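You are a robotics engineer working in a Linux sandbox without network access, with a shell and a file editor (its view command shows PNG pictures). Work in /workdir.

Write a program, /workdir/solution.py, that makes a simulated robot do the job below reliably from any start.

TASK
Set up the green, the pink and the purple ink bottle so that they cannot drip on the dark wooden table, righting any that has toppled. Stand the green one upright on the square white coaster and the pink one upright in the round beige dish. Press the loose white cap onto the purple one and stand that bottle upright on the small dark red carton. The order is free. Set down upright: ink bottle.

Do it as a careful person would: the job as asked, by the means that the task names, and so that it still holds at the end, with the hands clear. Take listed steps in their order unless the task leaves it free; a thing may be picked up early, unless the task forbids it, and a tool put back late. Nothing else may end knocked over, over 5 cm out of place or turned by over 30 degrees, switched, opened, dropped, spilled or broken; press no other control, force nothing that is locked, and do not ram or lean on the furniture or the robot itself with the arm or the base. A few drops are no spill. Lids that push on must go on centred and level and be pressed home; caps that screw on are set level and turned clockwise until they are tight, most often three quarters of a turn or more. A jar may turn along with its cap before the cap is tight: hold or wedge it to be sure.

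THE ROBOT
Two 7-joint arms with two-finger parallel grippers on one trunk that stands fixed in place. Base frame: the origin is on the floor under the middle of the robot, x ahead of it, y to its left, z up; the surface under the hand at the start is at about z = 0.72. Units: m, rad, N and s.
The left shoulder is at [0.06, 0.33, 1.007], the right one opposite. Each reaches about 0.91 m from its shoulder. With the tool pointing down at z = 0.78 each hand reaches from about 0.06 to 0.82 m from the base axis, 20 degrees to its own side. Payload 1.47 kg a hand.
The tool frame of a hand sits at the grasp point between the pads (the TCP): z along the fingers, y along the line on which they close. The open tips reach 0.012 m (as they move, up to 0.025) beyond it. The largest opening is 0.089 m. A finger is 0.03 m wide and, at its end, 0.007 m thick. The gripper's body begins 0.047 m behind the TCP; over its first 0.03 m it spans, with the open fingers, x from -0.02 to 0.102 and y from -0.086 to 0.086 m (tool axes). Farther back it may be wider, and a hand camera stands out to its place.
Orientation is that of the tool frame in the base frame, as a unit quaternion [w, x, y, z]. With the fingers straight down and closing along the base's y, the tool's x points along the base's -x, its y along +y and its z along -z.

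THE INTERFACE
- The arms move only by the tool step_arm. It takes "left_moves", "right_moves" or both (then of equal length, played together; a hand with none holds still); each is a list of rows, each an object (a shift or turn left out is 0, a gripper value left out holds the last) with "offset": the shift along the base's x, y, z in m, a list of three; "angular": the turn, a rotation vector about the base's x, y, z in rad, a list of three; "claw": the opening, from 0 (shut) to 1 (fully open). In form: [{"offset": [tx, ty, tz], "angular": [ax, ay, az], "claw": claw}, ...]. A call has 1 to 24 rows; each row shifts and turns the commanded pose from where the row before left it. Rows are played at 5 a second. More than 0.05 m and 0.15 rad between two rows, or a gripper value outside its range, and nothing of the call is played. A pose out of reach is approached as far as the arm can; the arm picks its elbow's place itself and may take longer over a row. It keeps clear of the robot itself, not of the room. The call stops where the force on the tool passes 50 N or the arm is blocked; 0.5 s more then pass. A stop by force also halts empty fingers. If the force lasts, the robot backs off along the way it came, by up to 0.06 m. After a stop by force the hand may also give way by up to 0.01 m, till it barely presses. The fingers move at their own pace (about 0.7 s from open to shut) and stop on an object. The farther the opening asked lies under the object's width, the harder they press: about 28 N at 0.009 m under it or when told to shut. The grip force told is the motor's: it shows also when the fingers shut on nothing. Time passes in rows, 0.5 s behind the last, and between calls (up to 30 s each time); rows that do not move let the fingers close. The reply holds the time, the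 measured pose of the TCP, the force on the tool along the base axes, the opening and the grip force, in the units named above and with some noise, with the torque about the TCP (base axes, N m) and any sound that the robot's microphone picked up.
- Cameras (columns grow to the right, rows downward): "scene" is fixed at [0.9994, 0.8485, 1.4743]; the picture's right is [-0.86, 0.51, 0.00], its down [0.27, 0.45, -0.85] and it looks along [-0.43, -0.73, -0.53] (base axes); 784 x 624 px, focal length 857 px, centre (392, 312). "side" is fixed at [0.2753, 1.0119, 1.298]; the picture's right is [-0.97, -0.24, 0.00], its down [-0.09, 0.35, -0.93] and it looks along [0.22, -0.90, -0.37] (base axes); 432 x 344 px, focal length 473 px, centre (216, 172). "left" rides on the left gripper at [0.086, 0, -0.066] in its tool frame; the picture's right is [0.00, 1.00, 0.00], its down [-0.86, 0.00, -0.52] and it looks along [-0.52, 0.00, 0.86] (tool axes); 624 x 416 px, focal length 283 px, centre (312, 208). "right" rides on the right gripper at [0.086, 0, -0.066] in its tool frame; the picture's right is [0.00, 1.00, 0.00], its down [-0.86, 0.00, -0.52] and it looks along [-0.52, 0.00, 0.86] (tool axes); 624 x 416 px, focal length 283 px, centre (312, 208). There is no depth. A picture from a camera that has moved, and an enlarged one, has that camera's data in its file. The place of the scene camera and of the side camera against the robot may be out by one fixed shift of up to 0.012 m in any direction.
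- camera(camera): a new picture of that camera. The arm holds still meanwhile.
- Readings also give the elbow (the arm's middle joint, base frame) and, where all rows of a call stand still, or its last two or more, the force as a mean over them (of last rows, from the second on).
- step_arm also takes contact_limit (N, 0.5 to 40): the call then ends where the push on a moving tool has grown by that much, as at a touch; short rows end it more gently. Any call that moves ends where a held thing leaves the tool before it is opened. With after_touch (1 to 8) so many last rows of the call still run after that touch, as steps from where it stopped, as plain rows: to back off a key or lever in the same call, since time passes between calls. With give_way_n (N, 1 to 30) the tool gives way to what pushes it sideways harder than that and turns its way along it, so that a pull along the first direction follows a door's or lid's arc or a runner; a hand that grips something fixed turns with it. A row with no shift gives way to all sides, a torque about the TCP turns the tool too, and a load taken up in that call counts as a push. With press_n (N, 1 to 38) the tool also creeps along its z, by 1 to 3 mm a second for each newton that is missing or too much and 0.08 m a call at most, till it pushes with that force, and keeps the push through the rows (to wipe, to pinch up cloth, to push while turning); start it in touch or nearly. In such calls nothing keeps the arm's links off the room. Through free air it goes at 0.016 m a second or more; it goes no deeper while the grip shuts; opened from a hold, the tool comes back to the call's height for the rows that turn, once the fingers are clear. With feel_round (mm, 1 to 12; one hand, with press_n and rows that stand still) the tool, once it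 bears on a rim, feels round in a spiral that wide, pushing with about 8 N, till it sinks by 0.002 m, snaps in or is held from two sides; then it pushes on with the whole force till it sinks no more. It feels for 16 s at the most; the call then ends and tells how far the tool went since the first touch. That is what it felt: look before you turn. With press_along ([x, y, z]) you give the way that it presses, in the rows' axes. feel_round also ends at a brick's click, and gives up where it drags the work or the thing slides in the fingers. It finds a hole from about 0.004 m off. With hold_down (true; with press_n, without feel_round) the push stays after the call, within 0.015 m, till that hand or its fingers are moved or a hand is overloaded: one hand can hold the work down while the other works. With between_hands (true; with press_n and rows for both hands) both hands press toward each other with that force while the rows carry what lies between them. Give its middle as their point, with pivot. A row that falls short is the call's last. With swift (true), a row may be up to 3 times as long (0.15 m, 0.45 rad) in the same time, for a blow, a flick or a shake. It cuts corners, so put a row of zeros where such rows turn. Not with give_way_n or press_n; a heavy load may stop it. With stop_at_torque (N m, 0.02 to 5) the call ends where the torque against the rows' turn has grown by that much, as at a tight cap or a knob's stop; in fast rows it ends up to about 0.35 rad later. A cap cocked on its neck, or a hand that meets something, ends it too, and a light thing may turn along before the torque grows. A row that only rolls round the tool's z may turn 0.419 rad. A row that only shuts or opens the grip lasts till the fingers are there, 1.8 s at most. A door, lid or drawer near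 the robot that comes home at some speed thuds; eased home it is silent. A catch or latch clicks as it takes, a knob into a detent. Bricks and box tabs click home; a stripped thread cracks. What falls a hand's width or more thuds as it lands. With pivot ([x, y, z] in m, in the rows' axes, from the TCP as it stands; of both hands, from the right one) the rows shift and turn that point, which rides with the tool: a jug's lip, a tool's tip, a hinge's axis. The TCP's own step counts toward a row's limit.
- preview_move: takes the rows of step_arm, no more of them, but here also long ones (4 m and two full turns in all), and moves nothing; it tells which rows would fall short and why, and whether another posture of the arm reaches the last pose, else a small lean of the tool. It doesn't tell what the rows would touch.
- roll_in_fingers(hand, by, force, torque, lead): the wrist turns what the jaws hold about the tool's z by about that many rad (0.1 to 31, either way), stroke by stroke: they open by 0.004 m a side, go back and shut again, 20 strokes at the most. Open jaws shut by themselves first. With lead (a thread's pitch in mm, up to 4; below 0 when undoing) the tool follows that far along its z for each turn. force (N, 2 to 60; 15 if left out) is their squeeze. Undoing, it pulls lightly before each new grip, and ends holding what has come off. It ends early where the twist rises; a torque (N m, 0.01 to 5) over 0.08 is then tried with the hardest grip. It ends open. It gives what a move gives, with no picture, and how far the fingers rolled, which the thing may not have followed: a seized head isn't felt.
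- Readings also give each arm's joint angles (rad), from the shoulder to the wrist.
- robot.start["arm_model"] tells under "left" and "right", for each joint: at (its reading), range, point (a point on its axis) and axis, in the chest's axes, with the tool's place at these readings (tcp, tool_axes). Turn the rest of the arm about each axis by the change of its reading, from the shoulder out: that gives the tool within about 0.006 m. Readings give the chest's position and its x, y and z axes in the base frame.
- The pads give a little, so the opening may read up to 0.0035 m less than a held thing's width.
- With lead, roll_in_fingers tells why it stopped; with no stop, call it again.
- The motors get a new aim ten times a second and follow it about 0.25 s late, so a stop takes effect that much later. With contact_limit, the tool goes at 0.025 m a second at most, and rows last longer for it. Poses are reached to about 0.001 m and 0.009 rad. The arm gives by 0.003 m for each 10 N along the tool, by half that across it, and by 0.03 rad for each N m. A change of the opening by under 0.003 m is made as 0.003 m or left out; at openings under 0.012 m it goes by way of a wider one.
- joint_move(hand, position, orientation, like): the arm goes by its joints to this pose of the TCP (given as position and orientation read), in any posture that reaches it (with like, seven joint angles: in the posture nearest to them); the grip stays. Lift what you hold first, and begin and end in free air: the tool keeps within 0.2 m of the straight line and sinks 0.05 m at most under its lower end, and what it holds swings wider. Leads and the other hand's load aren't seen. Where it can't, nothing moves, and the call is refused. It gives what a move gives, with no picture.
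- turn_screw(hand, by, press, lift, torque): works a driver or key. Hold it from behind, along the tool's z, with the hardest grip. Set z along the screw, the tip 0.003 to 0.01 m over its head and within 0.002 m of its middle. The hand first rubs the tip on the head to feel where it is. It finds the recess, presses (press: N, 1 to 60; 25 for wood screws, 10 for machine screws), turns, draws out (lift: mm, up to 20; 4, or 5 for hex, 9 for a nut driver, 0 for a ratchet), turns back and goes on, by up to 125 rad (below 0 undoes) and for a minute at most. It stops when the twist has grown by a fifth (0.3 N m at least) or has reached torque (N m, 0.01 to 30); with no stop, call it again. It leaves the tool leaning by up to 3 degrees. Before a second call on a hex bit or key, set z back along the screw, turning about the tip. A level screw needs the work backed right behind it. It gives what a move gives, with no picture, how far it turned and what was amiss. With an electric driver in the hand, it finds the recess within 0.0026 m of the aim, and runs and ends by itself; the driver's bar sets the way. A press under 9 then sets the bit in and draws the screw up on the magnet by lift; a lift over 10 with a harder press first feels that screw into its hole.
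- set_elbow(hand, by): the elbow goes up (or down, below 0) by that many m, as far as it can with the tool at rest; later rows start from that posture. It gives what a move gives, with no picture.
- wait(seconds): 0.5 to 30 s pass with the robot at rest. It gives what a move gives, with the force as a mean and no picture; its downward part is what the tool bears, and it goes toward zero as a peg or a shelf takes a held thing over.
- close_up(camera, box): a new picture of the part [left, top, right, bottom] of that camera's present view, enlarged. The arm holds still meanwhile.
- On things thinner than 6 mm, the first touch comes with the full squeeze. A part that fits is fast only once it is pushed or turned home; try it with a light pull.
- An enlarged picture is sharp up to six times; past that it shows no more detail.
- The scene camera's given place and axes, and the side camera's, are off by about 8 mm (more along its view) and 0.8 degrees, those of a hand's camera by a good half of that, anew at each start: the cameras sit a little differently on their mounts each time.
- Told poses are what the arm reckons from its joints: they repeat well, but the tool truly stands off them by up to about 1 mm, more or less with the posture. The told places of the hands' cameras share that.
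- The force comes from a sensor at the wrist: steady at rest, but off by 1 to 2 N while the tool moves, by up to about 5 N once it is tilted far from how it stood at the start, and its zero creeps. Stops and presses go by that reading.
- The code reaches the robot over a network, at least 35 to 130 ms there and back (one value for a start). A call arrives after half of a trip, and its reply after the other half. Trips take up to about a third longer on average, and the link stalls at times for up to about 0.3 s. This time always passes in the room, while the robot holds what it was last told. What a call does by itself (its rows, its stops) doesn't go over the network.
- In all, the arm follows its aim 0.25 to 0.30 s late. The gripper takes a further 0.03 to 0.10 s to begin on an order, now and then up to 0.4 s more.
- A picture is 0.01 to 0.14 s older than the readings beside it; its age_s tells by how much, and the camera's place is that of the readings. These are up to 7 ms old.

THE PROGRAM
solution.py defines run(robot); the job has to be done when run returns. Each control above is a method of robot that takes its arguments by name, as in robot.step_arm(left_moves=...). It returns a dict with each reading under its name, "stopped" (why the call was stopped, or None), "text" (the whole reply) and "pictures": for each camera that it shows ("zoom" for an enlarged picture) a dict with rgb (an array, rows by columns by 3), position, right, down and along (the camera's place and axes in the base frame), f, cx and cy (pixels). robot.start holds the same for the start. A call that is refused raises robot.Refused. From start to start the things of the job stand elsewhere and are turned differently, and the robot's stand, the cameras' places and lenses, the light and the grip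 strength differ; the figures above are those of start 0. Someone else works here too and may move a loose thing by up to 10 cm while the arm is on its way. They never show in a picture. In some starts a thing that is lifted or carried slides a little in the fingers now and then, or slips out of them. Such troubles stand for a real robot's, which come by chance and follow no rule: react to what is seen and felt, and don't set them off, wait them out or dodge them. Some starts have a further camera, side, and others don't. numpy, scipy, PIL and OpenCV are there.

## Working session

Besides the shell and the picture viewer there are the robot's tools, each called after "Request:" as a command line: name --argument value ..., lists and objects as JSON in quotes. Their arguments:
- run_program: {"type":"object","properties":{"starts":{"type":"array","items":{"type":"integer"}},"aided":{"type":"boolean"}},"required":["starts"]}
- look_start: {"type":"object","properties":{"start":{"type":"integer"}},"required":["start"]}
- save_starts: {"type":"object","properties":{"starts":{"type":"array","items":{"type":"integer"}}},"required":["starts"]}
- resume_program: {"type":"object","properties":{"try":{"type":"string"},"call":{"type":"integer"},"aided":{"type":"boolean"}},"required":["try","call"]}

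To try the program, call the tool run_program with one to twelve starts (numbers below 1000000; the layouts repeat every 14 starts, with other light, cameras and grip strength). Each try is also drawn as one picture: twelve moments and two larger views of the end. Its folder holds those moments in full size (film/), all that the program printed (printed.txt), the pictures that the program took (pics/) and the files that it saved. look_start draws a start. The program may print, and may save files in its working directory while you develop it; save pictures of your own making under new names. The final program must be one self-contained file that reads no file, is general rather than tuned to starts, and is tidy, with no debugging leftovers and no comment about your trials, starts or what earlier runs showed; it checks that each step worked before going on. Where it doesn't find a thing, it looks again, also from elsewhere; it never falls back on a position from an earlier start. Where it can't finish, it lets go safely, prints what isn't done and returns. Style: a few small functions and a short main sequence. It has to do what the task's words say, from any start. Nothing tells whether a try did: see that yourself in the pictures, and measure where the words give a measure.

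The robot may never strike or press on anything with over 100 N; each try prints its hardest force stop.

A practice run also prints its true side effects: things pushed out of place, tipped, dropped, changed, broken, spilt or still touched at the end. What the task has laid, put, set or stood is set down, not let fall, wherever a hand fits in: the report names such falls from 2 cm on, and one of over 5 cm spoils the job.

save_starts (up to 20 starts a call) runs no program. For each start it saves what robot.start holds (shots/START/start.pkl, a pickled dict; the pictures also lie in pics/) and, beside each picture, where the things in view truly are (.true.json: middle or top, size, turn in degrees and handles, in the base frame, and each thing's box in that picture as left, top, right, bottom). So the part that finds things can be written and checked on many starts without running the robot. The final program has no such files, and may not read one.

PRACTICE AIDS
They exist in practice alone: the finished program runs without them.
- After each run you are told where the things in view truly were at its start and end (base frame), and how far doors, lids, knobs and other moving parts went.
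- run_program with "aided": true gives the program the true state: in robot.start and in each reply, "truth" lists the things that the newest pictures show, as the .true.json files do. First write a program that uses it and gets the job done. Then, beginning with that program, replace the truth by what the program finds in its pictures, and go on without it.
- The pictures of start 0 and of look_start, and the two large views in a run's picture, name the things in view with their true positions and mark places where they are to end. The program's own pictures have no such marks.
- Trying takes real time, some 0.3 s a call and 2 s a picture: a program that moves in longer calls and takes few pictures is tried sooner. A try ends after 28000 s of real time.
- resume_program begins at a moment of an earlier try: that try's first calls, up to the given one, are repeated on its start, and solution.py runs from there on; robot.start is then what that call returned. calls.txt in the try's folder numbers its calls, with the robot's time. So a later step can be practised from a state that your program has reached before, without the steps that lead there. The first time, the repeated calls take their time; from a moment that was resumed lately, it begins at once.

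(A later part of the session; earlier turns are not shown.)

```bash
cd /workdir/dev && sed -n 331,640p p2_act.py; cat hook.py; cat mk.sh
```

```text
    def refit_load(self, hand, views):
        """Finds out whether the held thing has slid or turned in the fingers."""
        (p, R), load = hand.pose, hand.load
        seen = fit(load, views, R.T[::2] * load.shape.height / 20, [R[:, 1] * 0.12], rounds=14)
        if not shows(seen, views):
            raise Trouble(f"the {load.name} is not seen in the hand")
        if np.linalg.norm(seen.points - load.points, axis=1).max() > 0.003:
            hand.held = seen.gripped(p, R)

    # ---- planning

    def obstacles(self, *but):
        return np.concatenate([self.clutter] + [t.points[::2] for name, t in self.things.items() if name not in but])

    def other_hand(self, hand):
        """Points that fill the other hand."""
        other = self.hands[OTHER[hand.name]]
        points = np.concatenate([np.mgrid[low[0]:high[0]:5j, max(low[1], 0):high[1]:4j, low[2]:high[2]:5j].reshape(3, -1).T
                                 for low, high in hand_boxes(other.width)])
        p, R = other.pose
        return p + np.r_[points, points * [1, -1, 1]] @ R.T

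    def seat(self, support):
        """Where a thing's base belongs on this support (None: on the bare table)."""
        if support is None:
            return self.free_spot
        return self.things[support].at(0.005 if support == "dish" else self.things[support].shape.height)

    def meeting(self, giver):
        """Base and axis of a bottle that this hand holds out to the other."""
        return np.array([0.53, 0.04 * giver.sign, self.table + 0.18]), unit(np.array([0, -giver.sign, 0.48]))

    def plans(self, thing, hand, grips, p, axis, support=None):
        """The ways for this hand to take the thing and bring its base and axis there."""
        giver = self.hands[OTHER[hand.name]]
        here, there = self.obstacles(thing.name), self.obstacles(thing.name, support)
        here = np.r_[here, self.other_hand(hand)] if giver.held else here
        floor = thing.points[:, 2].min() * (not giver.held)
        for grip, drawback in grips:
            takings = stance(hand, grip, thing.p, thing.axis, here, self.table, floor)
            settings = takings and stance(hand, grip, p, axis, there, self.table)
            for taking, setting in itertools.product(takings, settings[:1]):
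                yield Plan(drawback + taking[0] + setting[0], hand, grip, taking, setting)

    def best_plan(self, thing, support, hands):
        """The cheapest plan that the arm can follow; a bottle may be taken to be handed over."""
        plans = []
        for hand in hands:
            plans += self.plans(thing, hand, setting_grips(thing), self.seat(support), Z, support)
            if len(hands) > 1 and not thing.upright and thing.name in PLACES:
                plans += self.plans(thing, hand, passing_grips(thing), *self.meeting(hand))
        for plan in sorted(plans, key=lambda plan: plan.cost)[:20]:
            (p, R), (q, S) = plan.taking[1:3], plan.setting[1:3]
            if plan.hand.reaches([(p - 0.07 * R[:, 2], R), (p, R), (p + 0.1 * Z, R), (q + 0.06 * Z, S), (q, S)]):
                return plan
        return None

    # ---- acting

    def travel(self, hand, p, R, opening=None):
        """Up, across and down to a pose, no higher than needed to clear everything."""
        start, R0 = hand.pose
        boxes = hand_boxes(max(hand.width, opening or 0), hand.held)
        obstacles = np.r_[self.obstacles(), self.other_hand(hand)]
        routes = [(np.r_[start[:2], max(start[2], z)], np.r_[p[:2], max(p[2], z)])
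                  for z in np.arange(min(start[2], p[2]), self.table + 0.33, 0.015)] or [(start, p)]

        def worth(route):
            poses = list(zip(*hand.path((route[0], R0), (route[1], R), 0.02)))
            lowest = min(q[2] + (corners(boxes) @ S[2]).min() for q, S in poses) - self.table
            return min(0.02, lowest, *(clearance(q, S, boxes, obstacles) for q, S in poses))

        up, over = max(routes, key=worth)
        if up[2] > start[2] + 0.001:
            hand.move(up)
        hand.move(over, R, opening)
        if over[2] > p[2] + 0.001:
            hand.move(p, R)

    def take(self, plan, thing):
        """Grips a thing that rests or that the other hand holds out."""
        hand, giver = plan.hand, self.hands[OTHER[plan.hand.name]]
        _, p, R, gap = plan.taking
        opening = opening_for(thing, gap)
        self.travel(hand, p - 0.07 * R[:, 2], R, opening)
        views = self.look(thing.middle, 0.015 + 0.55 * thing.shape.height)
        if giver.held:
            self.refit_load(giver, views)
            if np.linalg.norm(giver.load.middle - thing.middle) > 0.008:
                raise Trouble(f"the {thing.name} has slid in the fingers")
        thing = giver.load if giver.held else self.refit(thing.name, views)
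        p, R = tool_pose(plan.grip, thing.p, thing.axis, R)
        if not giver.held:
            p = p - R[:, 2] * kept_above(thing.points[:, 2].min(), p, R, opening)
        hand.move(p - 0.055 * R[:, 2], R)
        hand.engaged = opening
        hand.move_exactly(p, R, contact_limit=6)
        self.check_scene()
        hand.grip(thing)
        self.things.pop(thing.name, None)
        if giver.held:
            giver.let_go()
            giver.rest(self.table)

    def setting_way(self, hand, support):
        ways = stance(hand, hand.held, self.seat(support), Z, self.obstacles(support), self.table)
        return next((way for way in ways if way[0] < 8 and hand.reaches([(way[1] + 0.06 * Z, way[2]), way[1:3]])), None)

    def hand_over(self, giver, support):
        ways = stance(giver, giver.held, *self.meeting(giver), self.obstacles(), self.table)
        if not ways:
            raise Trouble(f"the {giver.held.name} cannot be held out")
        self.travel(giver, *ways[0][1:3])
        self.refit_load(giver, self.look(giver.load.middle, 0.07))
        giver.engaged = opening_for(giver.held, 0.03)
        plan = self.best_plan(giver.load, support, [self.hands[OTHER[giver.name]]])
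        if plan is None or plan.taking[3] < 0.001:
            raise Trouble(f"the other hand cannot get at the {giver.held.name}")
        self.take(plan, giver.load)
        return plan.hand

    def set_down(self, hand, support, way):
        """Stands the held thing on the support, lets go and sees that it stands."""
        _, p, R, gap = way
        name, hover = hand.held.name, Z * (0.05 if support == "dish" else 0.025)
        for _ in range(4):
            self.travel(hand, p + hover, R) if np.linalg.norm(hand.pose[0] - p - hover) > 0.02 else hand.move(p + hover, R)
            views = self.look(self.seat(support) + hover, 0.035 if name == "cap" else 0.1)
            if support:
                self.refit(support, views)
            self.refit_load(hand, views)
            aim, (p, R) = p, tool_pose(hand.held, self.seat(support), Z, R)
            if np.linalg.norm(p - aim) < 0.005 and hand.load.axis[2] > np.cos(0.05):
                break
        else:
            raise Trouble(f"the {name} keeps sliding in the fingers")
        hand.move_exactly(p + 0.008 * Z, R, contact_limit=5)
        if not hand.touch_down(0.02):
            raise Trouble(f"the {name} found no footing")
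        self.check_scene()
        load = hand.load
        self.things[name] = replace(load, p=np.r_[load.p[:2], self.seat(support)[2]], R=np.eye(3))
        hand.engaged = opening_for(load, gap)
        hand.let_go()
        self.refit(name, self.look(load.middle, 0.015 + 0.55 * load.shape.height))

    def deliver(self, hand, support):
        """Brings what the hand holds to the support, by way of the other hand if need be."""
        way = self.setting_way(hand, support)
        if way is None:
            hand = self.hand_over(hand, support)
            way = self.setting_way(hand, support)
        if way is None:
            raise Trouble(f"the {hand.held.name} cannot be set down")
        self.set_down(hand, support, way)
        hand.rest(self.table)

    def pressing_way(self):
        """The hand and pose for shut fingertips on the tip of the purple bottle's cap."""
        tip = Thing("cap", SHAPES["cap"], Z * (FINGER_TIP + 0.022), turn(Y * np.pi))
        obstacles = self.obstacles("cap", "purple")
        ways = [(way, hand) for hand in self.hands.values()
                for way in stance(hand, tip, self.seat("purple"), Z, obstacles, self.table)]
        return min(ways, key=lambda pair: pair[0][0], default=None)

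    def press_cap(self):
        """Presses the cap straight down until it snaps on, if it sits centred."""
        (_, p, R, _), hand = self.pressing_way()
        self.travel(hand, p + 0.025 * Z, R, 0.02)
        views = self.look(self.seat("purple"), 0.035)
        purple = self.refit("purple", views)
        cap = self.things["cap"] = self.cap_on_top(list(registered(views, purple)) or views)
        if not shows(cap, views):
            raise Trouble("the cap is not on the bottle")
        if np.linalg.norm((cap.p - purple.p)[:2]) > 0.0016:
            return
        p = cap.at(0.022 + FINGER_TIP)
        hand.set_fingers(0)
        hand.move_exactly(p + 0.007 * Z, R, contact_limit=5)
        if not hand.touch_down(0.013):
            raise Trouble("the fingers did not meet the cap")
        (p, R), sent = hand.pose, np.zeros(6)
        while not self.capped and sent[2] > -0.045 and self.readings[hand.name + "_ft_force"][2] < 42:
            drift = np.r_[(p - hand.pose[0])[:2] * 0.7, -0.002, rotvec(R @ hand.pose[1].T) * 0.5]
            reply = hand.play([{"offset": drift[:3].tolist(), "angular": drift[3:].tolist()}, {}])
            sent += drift
            self.capped = any(sound in str(reply.get("heard")) for sound in ("snap", "click"))
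            if reply["stopped"] or hand.pose[0][2] < p[2] - 0.008:
                break
        hand.play([{"offset": (-sent[:3] / 3).tolist(), "angular": (-sent[3:] / 3).tolist()}] * 3)
        hand.move(p + 0.04 * Z, R)
        if not self.capped:
            raise Trouble("the cap did not snap on")
        del self.things["cap"]
        self.things["purple"] = replace(purple, shape=CAPPED_PURPLE)
        hand.rest(self.table)

    # ---- deciding

    def stands_on(self, name, support, slack):
        if name not in self.things or support not in self.things:
            return False
        off = self.things[name].p - self.seat(support)
        return self.things[name].upright and np.linalg.norm(off[:2]) < slack and abs(off[2]) < 0.008

    def undone(self):
        bottles = [name for name in ("pink", "green", "purple") if not self.stands_on(name, PLACES[name], 0.017)]
        return bottles + ["cap"] * (not self.capped)

    def destination(self, name):
        """The purple bottle stays on the table (None) until it has its cap."""
        return "purple" if name == "cap" else None if name == "purple" and not self.capped else PLACES[name]

    def next_moves(self):
        """What could be moved now, in the order preferred."""
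        for name in self.undone():
            if name == "purple" and not self.capped and name in self.things:
                pressing = self.things[name].upright and self.pressing_way()
                name = "cap" if pressing and pressing[0][0] < 3 and not self.stands_on(name, "carton", 0.05) else name
            elif name == "cap":
                continue
            if {name, self.destination(name)} <= {None, *self.things}:
                yield name

    def advance(self):
        """Does the next piece of the job."""
        for hand in self.hands.values():
            if hand.held:
                if self.destination(hand.held.name) not in {None, *self.things}:
                    raise Trouble(f"the {self.destination(hand.held.name)} is not in sight")
                return self.deliver(hand, self.destination(hand.held.name))
        if self.stands_on("cap", "purple", 0.0016):
            return self.press_cap()
        plans = []
        for name in self.next_moves():
            plan = self.best_plan(self.things[name], self.destination(name), list(self.hands.values()))
            plans += [plan] * bool(plan)
            if plan and plan.taking[3] > 0.006 and plan.setting[3] > 0.006:
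                plans = [plan]
                break
        plan = min(plans, key=lambda plan: plan.cost, default=None)
        if plan is None or plan.cost > 15:
            raise Trouble("no safe move is in sight")
        for hand in self.hands.values():
            if hand is not plan.hand:
                hand.rest(self.table)
        self.take(plan, self.things[plan.grip.name])

    def back_off(self):
        """After trouble: frees empty fingers and lifts a load clear."""
        for hand in self.hands.values():
            try:
                hand.check_load()
                if hand.held and hand.load.points[:, 2].min() < self.table + 0.13:
                    hand.move(hand.pose[0] + Z * (self.table + 0.13 - hand.load.points[:, 2].min()))
                elif hand.engaged and not hand.held:
                    hand.let_go()
            except (Trouble, self.robot.Refused) as trouble:
                print("While backing off:", trouble)

    def give_up_load(self):
        """Lowers whatever is still held onto the bare table and lets go."""
        for hand in self.hands.values():
            if hand.held:
                load, (p, R) = hand.load, hand.pose
                p = p + np.r_[(self.free_spot - load.middle)[:2], self.table - load.points[:, 2].min()]
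                self.travel(hand, p + 0.05 * Z, R)
                hand.play([{"offset": [0, 0, -0.003]}] * 22, contact_limit=3)
                hand.let_go()
                hand.rest(self.table)


def run(robot):
    job = Job(robot)
    for _ in range(12):
        try:
            job.survey()
            if not job.undone():
                print("All three bottles stand in their places and the purple one is capped.")
                return
            for _ in range(14):
                if job.undone():
                    job.advance()
        except (Trouble, robot.Refused) as trouble:
            print("Looking again:", trouble)
            job.back_off()
    try:
        job.give_up_load()
    except (Trouble, robot.Refused) as trouble:
        print("While letting go:", trouble)
    print("Not done:", ", ".join(job.undone()) or "the last check")


# ======== development logging (not part of the final program)
import builtins, time, pickle, traceback
LOG = open("log.txt", "w")
STATE = {}
def log(*a): builtins.print("%6.1f" % STATE["job"].readings.get("clock", 0) if "job" in STATE else "", *a, file=LOG, flush=True)
def print(*a): builtins.print(*a); log("PRINT", *a)
def mm(v): return np.round(np.asarray(v) * 1e3, 1).tolist()
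TRUE_NAME = {"green": "ink refill", "pink": "ink refill", "purple": "ink refill", "cap": "ink refill cap", "coaster": "coaster blank", "dish": "sorting dish", "carton": "gems carton"}
def err(t):
    T = [x for x in STATE.get("truth", []) if x["name"] == TRUE_NAME[t.name]]
    if not T: return ""
    c = t.at((t.shape.height - .022) / 2) if t.name in PLACES and t.shape is not SHAPES["purple"] else t.middle
    x = min(T, key=lambda x: np.linalg.norm(c - x["centre"]))
    return "err %s tilt %d/%d" % (mm(c - x["centre"]), np.degrees(np.arccos(np.clip(t.axis[2], -1, 1))), x["tilt"])
def desc(t): return "%s p%s a%s %s" % (t.name, np.round(t.p, 4).tolist(), np.round(t.axis, 2).tolist(), err(t))
def wrap(cls, name, before=None, after=None):
    f = getattr(cls, name)
    def g(self, *a, **k):
        if before: before(self, *a, **k)
        r = f(self, *a, **k)
        if after: after(self, r, *a, **k)
        return r
    setattr(cls, name, g)
class Spy:
    def __init__(s, r): s.r = r; s.n = 0; s.Refused = r.Refused; s.start = r.start
    def __getattr__(s, name):
        def call(**k):
            s.n += 1; r = getattr(s.r, name)(**k)
            if name == "camera" and r.get("truth"):
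                if k["camera"] == "left": STATE["truth"] = []
                STATE["truth"] = STATE.get("truth", []) + list(r["truth"])
            if name in ("camera", "close_up"):
                STATE["last"] = (STATE.get("last", []) + [(s.n, k["camera"], list(r["pictures"].values())[0])])[-12:]
            if name == "preview_move" and any("fall short" in x for x in r): log("  #%d preview" % s.n, r["text"][:150])
            if name in ("step_arm", "joint_move"):
                h = k.get("hand") or ("left" if "left_moves" in k else "right")
                log("  #%d" % s.n, name[:5], h[0], len(k.get(h + "_moves", [])), r[h + "_position"], "F", r[h + "_ft_force"], "w", r[h + "_gripper_width"], "q", np.round(r[h + "_joint angles"], 1).tolist(), r.get("heard") or "", (r["stopped"] or "")[:70])
            return r
        return call
def pdesc(pl):
    if pl is None: return "none"
    g = pl.grip; hd = lambda R: np.degrees(np.arctan2(R[0, 1], -R[1, 1]))
    return "%s %s cost %.1f a%d h%d hd%d/%d gap%d/%d" % (g.name, pl.hand.name, pl.cost, round(np.degrees(np.arctan2(g.axis[0], -g.axis[2]))), round(-(g.p - Z * .007) @ g.axis * 1e3), hd(pl.taking[2]), hd(pl.setting[2]), pl.taking[3] * 1e3, pl.setting[3] * 1e3)
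def dump(tag):
    j = STATE["job"]
    pickle.dump(dict(last=STATE["last"], things={n: (t.p, t.R) for n, t in j.things.items()}, clutter=np.float32(j.clutter), free=j.free_spot, table=j.table, mounts=j.mounts, whites=j.whites, capped=j.capped,
                     readings={k: v for k, v in j.readings.items() if k not in ("pictures", "truth")}, held={n: h.held and (h.held.name, h.held.p, h.held.R) for n, h in j.hands.items()}), open("d%03d_%s.pkl" % (j.robot.n, tag), "wb"))
def surveyed(j, r):
    log("SURVEY table %.4f" % j.table, "undone", j.undone()); dump("survey")
    for t in j.things.values(): log("   ", desc(t), "merit %.2f" % STATE["merit"].get(t.name, -9))
wrap(Job, "__init__", after=lambda j, r, robot: STATE.update(job=j, merit={}))
wrap(Job, "survey", after=surveyed)
wrap(Job, "look", after=lambda j, r, *a: STATE["last"].__setitem__(slice(None), STATE["last"][-3 - len(r):]) or dump("look"))
wrap(Job, "best_plan", after=lambda j, r, *a: log("PLAN", pdesc(r)))
wrap(Job, "refit", after=lambda j, r, *a: log("refit", desc(r)))
wrap(Job, "cap_on_top", after=lambda j, r, v: log("cap on top", desc(r), "off", mm(r.p - j.things["purple"].at(.09)), "views", len(v), "merit %.2f" % merit(r, v)))
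wrap(Job, "refit_load", before=lambda j, h, v: STATE.update(old=h.held), after=lambda j, r, h, v: log("load", desc(h.load), "CHANGED %s" % mm(h.held.middle - STATE["old"].middle) if h.held is not STATE["old"] else ""))
for _n in ("take", "hand_over", "set_down", "press_cap", "back_off"): wrap(Job, _n, before=lambda j, *a, n=_n: log(n.upper()))
_find = find
def find(name, shape, views, *a):
    t = _find(name, shape, views, *a); STATE["merit"][name] = merit(t, views)
    if name == "cap": log("loose cap", desc(t), "merit %.2f" % STATE["merit"][name])
    return t
_vacated = vacated
def vacated(thing, views):
    o = []
    for v in views:
        a, g = v.read(thing.shape, thing.p[None], thing.R[None]); t = v.read(thing.shape, thing.p[None], thing.R[None], 0)[1]
        o.append((a[t > .5].sum() / a.sum(), a[g > 0].sum() / a.sum()))
    r = _vacated(thing, views); o = np.array(o)
    if r or o[:, 0].sum() > .2: log("vacated?", thing.name, r, np.round(o, 2).tolist())
    if r: dump("vacated")
    return r
_run = run
def run(robot):
    t0 = time.time()
    try: _run(Spy(robot))
    except Exception: builtins.print(traceback.format_exc()[-900:]); log(traceback.format_exc())
    log("END real %.0f" % (time.time() - t0))
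#!/bin/bash
cd /workdir/dev; cat p1_see.py p2_act.py > sol.py
if [ "$1" = final ]; then cp sol.py ../solution.py; else cat sol.py hook.py > ../solution.py; fi
python -c "import sys; sys.path.insert(0,'/workdir/dev'); import sol" && wc -l sol.py
```

```bash
cd /workdir && ls runs | tail -5; ls runs/007_start32 | head -30; cut -c1-190 runs/007_start32/log.txt | sed -n 1,110p
```

```text
006_start40
006_start41
006_start43
006_start45
007_start32
calls.txt
d019_survey.pkl
d028_look.pkl
d043_look.pkl
d069_survey.pkl
d076_look.pkl
d102_survey.pkl
d109_look.pkl
d135_survey.pkl
d142_look.pkl
d168_survey.pkl
d175_look.pkl
d201_survey.pkl
d208_look.pkl
d234_survey.pkl
d241_look.pkl
d287_survey.pkl
d296_look.pkl
d326_survey.pkl
d335_look.pkl
d351_look.pkl
d364_look.pkl
d375_look.pkl
d406_survey.pkl
d414_look.pkl
d430_look.pkl
film
film.png
log.txt
pics
   0.0   #1 joint l 0 [0.4399, 0.28, 1.0303] F [1.6, 1.0, -2.2] w 0.089 q [0.4, -0.9, -0.4, 2.9, 0.4, 0.4, -0.9]  
   2.8   #2 joint r 0 [0.4396, -0.2808, 1.0296] F [-0.3, -0.5, -0.7] w 0.089 q [0.4, -0.9, -0.4, 2.9, 0.4, 0.4, -0.9]  
   5.3   #3 step_ l 5 [0.5004, 0.0699, 1.0297] F [1.2, -0.5, -1.1] w 0.0195 q [-0.4, -0.4, 0.9, 2.3, 0.0, 0.6, 0.5]  
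   7.0   #5 step_ l 5 [0.7188, 0.0797, 0.991] F [0.9, 0.2, -0.8] w 0.0195 q [-0.2, 0.7, 0.9, 1.3, -0.7, 1.0, 0.6]  
   9.5   #7 step_ l 11 [0.6613, 0.2798, 0.9988] F [0.6, 2.3, -0.6] w 0.0195 q [-1.1, 1.3, 1.6, 1.5, -0.4, 1.2, -1.2]  
  13.2   #9 step_ l 7 [0.4398, 0.2799, 1.0299] F [1.6, 1.3, -2.1] w 0.0195 q [-2.4, 1.1, 2.3, 2.8, -0.6, 0.4, -0.2]  
  15.4   #11 step_ r 5 [0.5002, -0.0703, 1.0298] F [-0.1, -0.8, -0.3] w 0.0198 q [-0.3, -0.4, 0.9, 2.3, -0.0, 0.6, 0.5]  
  17.1   #13 step_ r 5 [0.7192, -0.0792, 0.9906] F [-0.1, -0.4, -0.5] w 0.0198 q [-0.2, 0.7, 0.8, 1.3, -0.7, 1.0, 0.6]  
  19.7   #15 step_ r 11 [0.6608, -0.2806, 0.9996] F [0.3, -0.7, -0.7] w 0.0198 q [-1.1, 1.3, 1.6, 1.5, -0.5, 1.2, -1.2]  
  23.4   #17 step_ r 7 [0.4404, -0.2796, 1.03] F [0.2, -0.4, -1.0] w 0.0198 q [-2.4, 1.1, 2.3, 2.8, -0.6, 0.4, -0.2]  
  26.4 loose cap cap p[0.5317, 0.0785, 0.7191] a[0.0, 0.0, 1.0] err [1.7, -1.5, -0.9] tilt 0/0 merit 0.87
  26.4 cap on top cap p[0.4514, -0.1247, 0.8091] a[0.0, 0.0, 1.0] err [-173.6, 25.3, -4.9] tilt 0/0 off [13.2, 2.9, 0.0] views 9 merit 0.03
  26.4 SURVEY table 0.7191 undone ['pink', 'green', 'purple', 'cap']
  26.4     green p[0.6215, 0.1459, 0.7493] a[0.0, 0.0, 1.0] err [1.5, -1.1, -0.7] tilt 0/0 merit 0.62
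  26.4     pink p[0.657, 0.0816, 0.7352] a[0.99, -0.17, 0.0] err [1.4, -2.0, 1.2] tilt 89/90 merit 0.74
  26.4     purple p[0.4383, -0.1276, 0.7191] a[0.0, 0.0, 1.0] err [1.3, -0.6, -0.9] tilt 0/0 merit 0.55
  26.4     coaster p[0.6593, -0.0165, 0.7191] a[0.0, 0.0, 1.0] err [1.3, -0.5, -0.9] tilt 0/0 merit 0.82
  26.4     dish p[0.4821, 0.1829, 0.7191] a[0.0, 0.0, 1.0] err [3.1, -3.1, -0.9] tilt 0/0 merit 0.81
  26.4     carton p[0.7919, 0.1242, 0.7191] a[0.0, 0.0, 1.0] err [0.9, -2.8, -0.9] tilt 0/0 merit 0.65
  26.4     cap p[0.5317, 0.0785, 0.7191] a[0.0, 0.0, 1.0] err [1.7, -1.5, -0.9] tilt 0/0 merit 0.87
  26.4 PLAN pink left cost 1.9 a100 h28 hd-9/-66 gap10/30
  26.4 TAKE
  26.4   #21 step_ l 8 [0.6674, 0.0649, 0.8824] F [0.6, -0.3, -0.1] w 0.0416 q [-2.2, -0.8, 2.4, 1.4, 0.3, 1.0, 0.1]  
  49.4   #22 step_ l 2 [0.6659, 0.0648, 0.8226] F [0.5, -0.2, 0.1] w 0.0416 q [-2.2, -0.8, 2.5, 1.5, 0.3, 0.9, 0.1]  
  50.4 refit pink p[0.6571, 0.0824, 0.7352] a[0.98, -0.18, 0.0] err [1.4, -1.6, 1.2] tilt 89/90
  50.4   #29 step_ l 1 [0.6698, 0.0676, 0.8079] F [0.2, 0.2, -0.6] w 0.0416 q [-2.2, -0.9, 2.5, 1.5, 0.4, 0.8, 0.1]  
  52.3   #30 step_ l 2 [0.6805, 0.074, 0.7565] F [0.3, -0.3, -0.4] w 0.0416 q [-2.3, -1.0, 2.6, 1.4, 0.4, 0.8, 0.1]  
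  55.1   #31 step_ l 2 [0.6805, 0.0749, 0.7553] F [0.4, -0.4, -0.4] w 0.0416 q [-2.3, -1.0, 2.6, 1.4, 0.4, 0.8, 0.1]  
  56.1   #35 step_ l 1 [0.6806, 0.0748, 0.7555] F [0.6, -0.4, -0.3] w 0.0282 q [-2.3, -1.0, 2.6, 1.4, 0.4, 0.8, 0.1]  
  57.6 HAND_OVER
  57.6   #36 step_ l 3 [0.6805, 0.0747, 0.8298] F [0.5, -0.2, -1.1] w 0.0282 q [-2.2, -0.8, 2.5, 1.4, 0.3, 0.9, 0.1]  
  59.4   #37 step_ l 16 [0.5151, 0.023, 0.9238] F [2.2, 1.3, -2.8] w 0.0282 q [-1.8, -0.2, 2.4, 2.6, -0.2, -0.6, -0.6]  
  63.3 load pink p[0.5295, 0.0387, 0.9] a[0.0, -0.9, 0.44] err [-0.3, -1.8, 0.6] tilt 64/64 
  63.3   #44 preview right hand would fall short: row 7, 8 (row 7: the arm would meet the other arm; short by 0.078 m and 0.419 rad; no clear posture reaches the last pose
  63.3   #45 preview right hand would fall short: row 7, 8 (row 7: the arm would meet the other arm; short by 0.082 m and 0.489 rad; no clear posture reaches the last pose
  63.3   #46 preview right hand would fall short: row 8 (row 8: the arm would meet the other arm; short by 0.06 m and 0.0 rad; no clear posture reaches the last pose from 
  63.3   #47 preview right hand would fall short: row 8 (row 8: the arm would meet the other arm; short by 0.042 m and 0.0 rad; no clear posture reaches the last pose from
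  63.3   #48 preview right hand would fall short: row 8 (row 8: the arm would meet the other arm; short by 0.06 m and 0.0 rad; no clear posture reaches the last pose from 
  63.3   #49 preview right hand would fall short: row 8 (row 8: the arm would meet the other arm; short by 0.042 m and 0.0 rad; no clear posture reaches the last pose from
  63.3   #50 preview right hand would fall short: row 6, 7 (row 6: the arm would meet the other arm; short by 0.074 m and 0.349 rad; no clear posture reaches the last pose
  63.3   #51 preview right hand would fall short: row 8 (row 8: the arm would meet the other arm; short by 0.024 m and 0.0 rad; no clear posture reaches the last pose from
  63.3   #52 preview right hand would fall short: row 8 (row 8: the arm would meet the other arm; short by 0.059 m and 0.0 rad; no clear posture reaches the last pose from
  63.3   #53 preview right hand would fall short: row 7 (row 7: the arm would meet the other arm; short by 0.016 m and 0.0 rad; no clear posture reaches the last pose from
  63.3   #54 preview right hand would fall short: row 7 (row 7: the arm would meet the other arm; short by 0.06 m and 0.0 rad; no clear posture reaches the last pose from 
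  63.3   #55 preview right hand would fall short: row 7 (row 7: the arm would meet the other arm; short by 0.016 m and 0.0 rad; no clear posture reaches the last pose from
  63.3   #56 preview right hand would fall short: row 7 (row 7: the arm would meet the other arm; short by 0.058 m and 0.0 rad; no clear posture reaches the last pose from
  63.3   #57 preview right hand would fall short: row 7 (row 7: the arm would meet the other arm; short by 0.059 m and 0.0 rad; no clear posture reaches the last pose from
  63.3   #58 preview right hand would fall short: row 7, 8 (row 7: the arm would meet the other arm; short by 0.085 m and 0.454 rad; no clear posture reaches the last pose
  63.3   #59 preview right hand would fall short: row 7 (row 7: the arm would meet the other arm; short by 0.016 m and 0.0 rad; no clear posture reaches the last pose from
  63.3   #60 preview right hand would fall short: row 8 (row 8: the arm would meet the other arm; short by 0.024 m and 0.0 rad; no clear posture reaches the last pose from
  63.3   #61 preview right hand would fall short: row 8 (row 8: the arm would meet the other arm; short by 0.042 m and 0.0 rad; no clear posture reaches the last pose from
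  63.3   #62 preview right hand would fall short: row 8 (row 8: the arm would meet the other arm; short by 0.024 m and 0.0 rad; no clear posture reaches the last pose from
  63.3   #63 preview right hand would fall short: row 6, 7 (row 6: the arm would meet the other arm; short by 0.074 m and 0.297 rad; no clear posture reaches the last pose
  63.3 PLAN none
  63.3 PRINT Looking again: the other hand cannot get at the pink
  63.3 BACK_OFF
  63.3   #65 step_ r 8 [0.6534, -0.2731, 0.9989] F [0.3, -0.6, -0.3] w 0.0198 q [-1.1, 1.2, 1.6, 1.5, -0.4, 1.3, -1.3]  
  69.6   #67 step_ r 8 [0.4397, -0.2809, 1.0297] F [0.1, -0.1, -0.8] w 0.0198 q [-2.4, 1.1, 2.3, 2.8, -0.6, 0.4, -0.2]  
  72.0 SURVEY table 0.7191 undone ['pink', 'green', 'purple', 'cap']
  72.0     green p[0.6215, 0.1459, 0.7493] a[0.0, 0.0, 1.0] err [1.5, -1.1, -0.7] tilt 0/0 merit 0.62
  72.0     purple p[0.4383, -0.1276, 0.7191] a[0.0, 0.0, 1.0] err [1.3, -0.6, -0.9] tilt 0/0 merit 0.55
  72.0     coaster p[0.6593, -0.0165, 0.7191] a[0.0, 0.0, 1.0] err [1.3, -0.5, -0.9] tilt 0/0 merit 0.82
  72.0     dish p[0.4821, 0.1829, 0.7191] a[0.0, 0.0, 1.0] err [3.1, -3.1, -0.9] tilt 0/0 merit 0.81
  72.0     carton p[0.7919, 0.1242, 0.7191] a[0.0, 0.0, 1.0] err [0.9, -2.8, -0.9] tilt 0/0 merit 0.65
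  72.0     cap p[0.5317, 0.0785, 0.7191] a[0.0, 0.0, 1.0] err [1.7, -1.5, -0.9] tilt 0/0 merit 0.87
  72.0 HAND_OVER
  72.0   #70 step_ l 1 [0.5148, 0.0242, 0.9222] F [2.0, 1.2, -2.7] w 0.0282 q [-1.8, -0.2, 2.4, 2.6, -0.3, -0.6, -0.6]  
  73.4 load pink p[0.5294, 0.0398, 0.8984] a[-0.0, -0.9, 0.43] err [-0.8, -1.7, 1.0] tilt 64/64 
  73.4   #77 preview right hand would fall short: row 7, 8 (row 7: the arm would meet the other arm; short by 0.077 m and 0.419 rad; no clear posture reaches the last pose
  73.4   #78 preview right hand would fall short: row 8 (row 8: the arm would meet the other arm; short by 0.06 m and 0.0 rad; no clear posture reaches the last pose from 
  73.4   #79 preview right hand would fall short: row 7, 8 (row 7: the arm would meet the other arm; short by 0.08 m and 0.489 rad; no clear posture reaches the last pose 
  73.4   #80 preview right hand would fall short: row 8 (row 8: the arm would meet the other arm; short by 0.042 m and 0.0 rad; no clear posture reaches the last pose from
  73.4   #81 preview right hand would fall short: row 8 (row 8: the arm would meet the other arm; short by 0.06 m and 0.0 rad; no clear posture reaches the last pose from 
  73.4   #82 preview right hand would fall short: row 8 (row 8: the arm would meet the other arm; short by 0.042 m and 0.0 rad; no clear posture reaches the last pose from
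  73.4   #83 preview right hand would fall short: row 8 (row 8: the arm would meet the other arm; short by 0.025 m and 0.0 rad; no clear posture reaches the last pose from
  73.4   #84 preview right hand would fall short: row 8 (row 8: the arm would meet the other arm; short by 0.06 m and 0.0 rad; no clear posture reaches the last pose from 
  73.4   #85 preview right hand would fall short: row 7 (row 7: the arm would meet the other arm; short by 0.018 m and 0.0 rad; no clear posture reaches the last pose from
  73.4   #86 preview right hand would fall short: row 7 (row 7: the arm would meet the other arm; short by 0.06 m and 0.0 rad; no clear posture reaches the last pose from 
  73.4   #87 preview right hand would fall short: row 7 (row 7: the arm would meet the other arm; short by 0.018 m and 0.0 rad; no clear posture reaches the last pose from
  73.4   #88 preview right hand would fall short: row 7 (row 7: the arm would meet the other arm; short by 0.059 m and 0.0 rad; no clear posture reaches the last pose from
  73.4   #89 preview right hand would fall short: row 7 (row 7: the arm would meet the other arm; short by 0.06 m and 0.0 rad; no clear posture reaches the last pose from 
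  73.4   #90 preview right hand would fall short: row 7 (row 7: the arm would meet the other arm; short by 0.018 m and 0.0 rad; no clear posture reaches the last pose from
  73.4   #91 preview right hand would fall short: row 8 (row 8: the arm would meet the other arm; short by 0.042 m and 0.0 rad; no clear posture reaches the last pose from
  73.4   #92 preview right hand would fall short: row 8 (row 8: the arm would meet the other arm; short by 0.025 m and 0.0 rad; no clear posture reaches the last pose from
  73.4   #93 preview right hand would fall short: row 6, 7 (row 6: the arm would meet the other arm; short by 0.069 m and 0.314 rad; no clear posture reaches the last pose
  73.4   #94 preview right hand would fall short: row 6, 7 (row 6: the arm would meet the other arm; short by 0.072 m and 0.297 rad; no clear posture reaches the last pose
  73.4   #95 preview right hand would fall short: row 8 (row 8: the arm would meet the other arm; short by 0.025 m and 0.0 rad; no clear posture reaches the last pose from
  73.4   #96 preview right hand would fall short: row 7, 8 (row 7: the arm would meet the other arm; short by 0.083 m and 0.454 rad; no clear posture reaches the last pose
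  73.4 PLAN none
  73.4 PRINT Looking again: the other hand cannot get at the pink
  73.4 BACK_OFF
  73.4   #98 step_ r 7 [0.6446, -0.2653, 0.9993] F [0.5, -0.4, -0.6] w 0.0198 q [-1.2, 1.3, 1.6, 1.7, -0.4, 1.1, -1.2]  
  80.2   #100 step_ r 7 [0.4415, -0.2788, 1.0292] F [0.1, -0.4, -0.7] w 0.0198 q [-2.4, 1.1, 2.3, 2.8, -0.6, 0.4, -0.2]  
  83.1 SURVEY table 0.7191 undone ['pink', 'green', 'purple', 'cap']
  83.1     green p[0.6215, 0.1459, 0.7493] a[0.0, 0.0, 1.0] err [1.5, -1.1, -0.7] tilt 0/0 merit 0.62
  83.1     purple p[0.4383, -0.1276, 0.7191] a[0.0, 0.0, 1.0] err [1.3, -0.6, -0.9] tilt 0/0 merit 0.55
  83.1     coaster p[0.6593, -0.0165, 0.7191] a[0.0, 0.0, 1.0] err [1.3, -0.5, -0.9] tilt 0/0 merit 0.82
  83.1     dish p[0.4821, 0.1829, 0.7191] a[0.0, 0.0, 1.0] err [3.1, -3.1, -0.9] tilt 0/0 merit 0.81
  83.1     carton p[0.7919, 0.1242, 0.7191] a[0.0, 0.0, 1.0] err [0.9, -2.8, -0.9] tilt 0/0 merit 0.65
  83.1     cap p[0.5317, 0.0785, 0.7191] a[0.0, 0.0, 1.0] err [1.7, -1.5, -0.9] tilt 0/0 merit 0.87
  83.1 HAND_OVER
  83.1   #103 step_ l 1 [0.5153, 0.0244, 0.9229] F [1.9, 1.2, -2.9] w 0.0282 q [-1.8, -0.2, 2.3, 2.6, -0.3, -0.6, -0.6]  
  84.5 load pink p[0.5299, 0.04, 0.8991] a[-0.0, -0.9, 0.43] err [-0.3, -1.5, 0.7] tilt 64/64 
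  84.5   #110 preview right hand would fall short: row 7, 8 (row 7: the arm would meet the other arm; short by 0.077 m and 0.419 rad; no clear posture reaches the last pose
  84.5   #111 preview right hand would fall short: row 7, 8 (row 7: the arm would meet the other arm; short by 0.08 m and 0.489 rad; no clear posture reaches the last pose 
  84.5   #112 preview right hand would fall short: row 8 (row 8: the arm would meet the other arm; short by 0.06 m and 0.0 rad; no clear posture reaches the last pose from 
  84.5   #113 preview right hand would fall short: row 8 (row 8: the arm would meet the other arm; short by 0.042 m and 0.0 rad; no clear posture reaches the last pose from
  84.5   #114 preview right hand would fall short: row 8 (row 8: the arm would meet the other arm; short by 0.06 m and 0.0 rad; no clear posture reaches the last pose from 
  84.5   #115 preview right hand would fall short: row 8 (row 8: the arm would meet the other arm; short by 0.042 m and 0.0 rad; no clear posture reaches the last pose from
  84.5   #116 preview right hand would fall short: row 8 (row 8: the arm would meet the other arm; short by 0.024 m and 0.0 rad; no clear posture reaches the last pose from
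```

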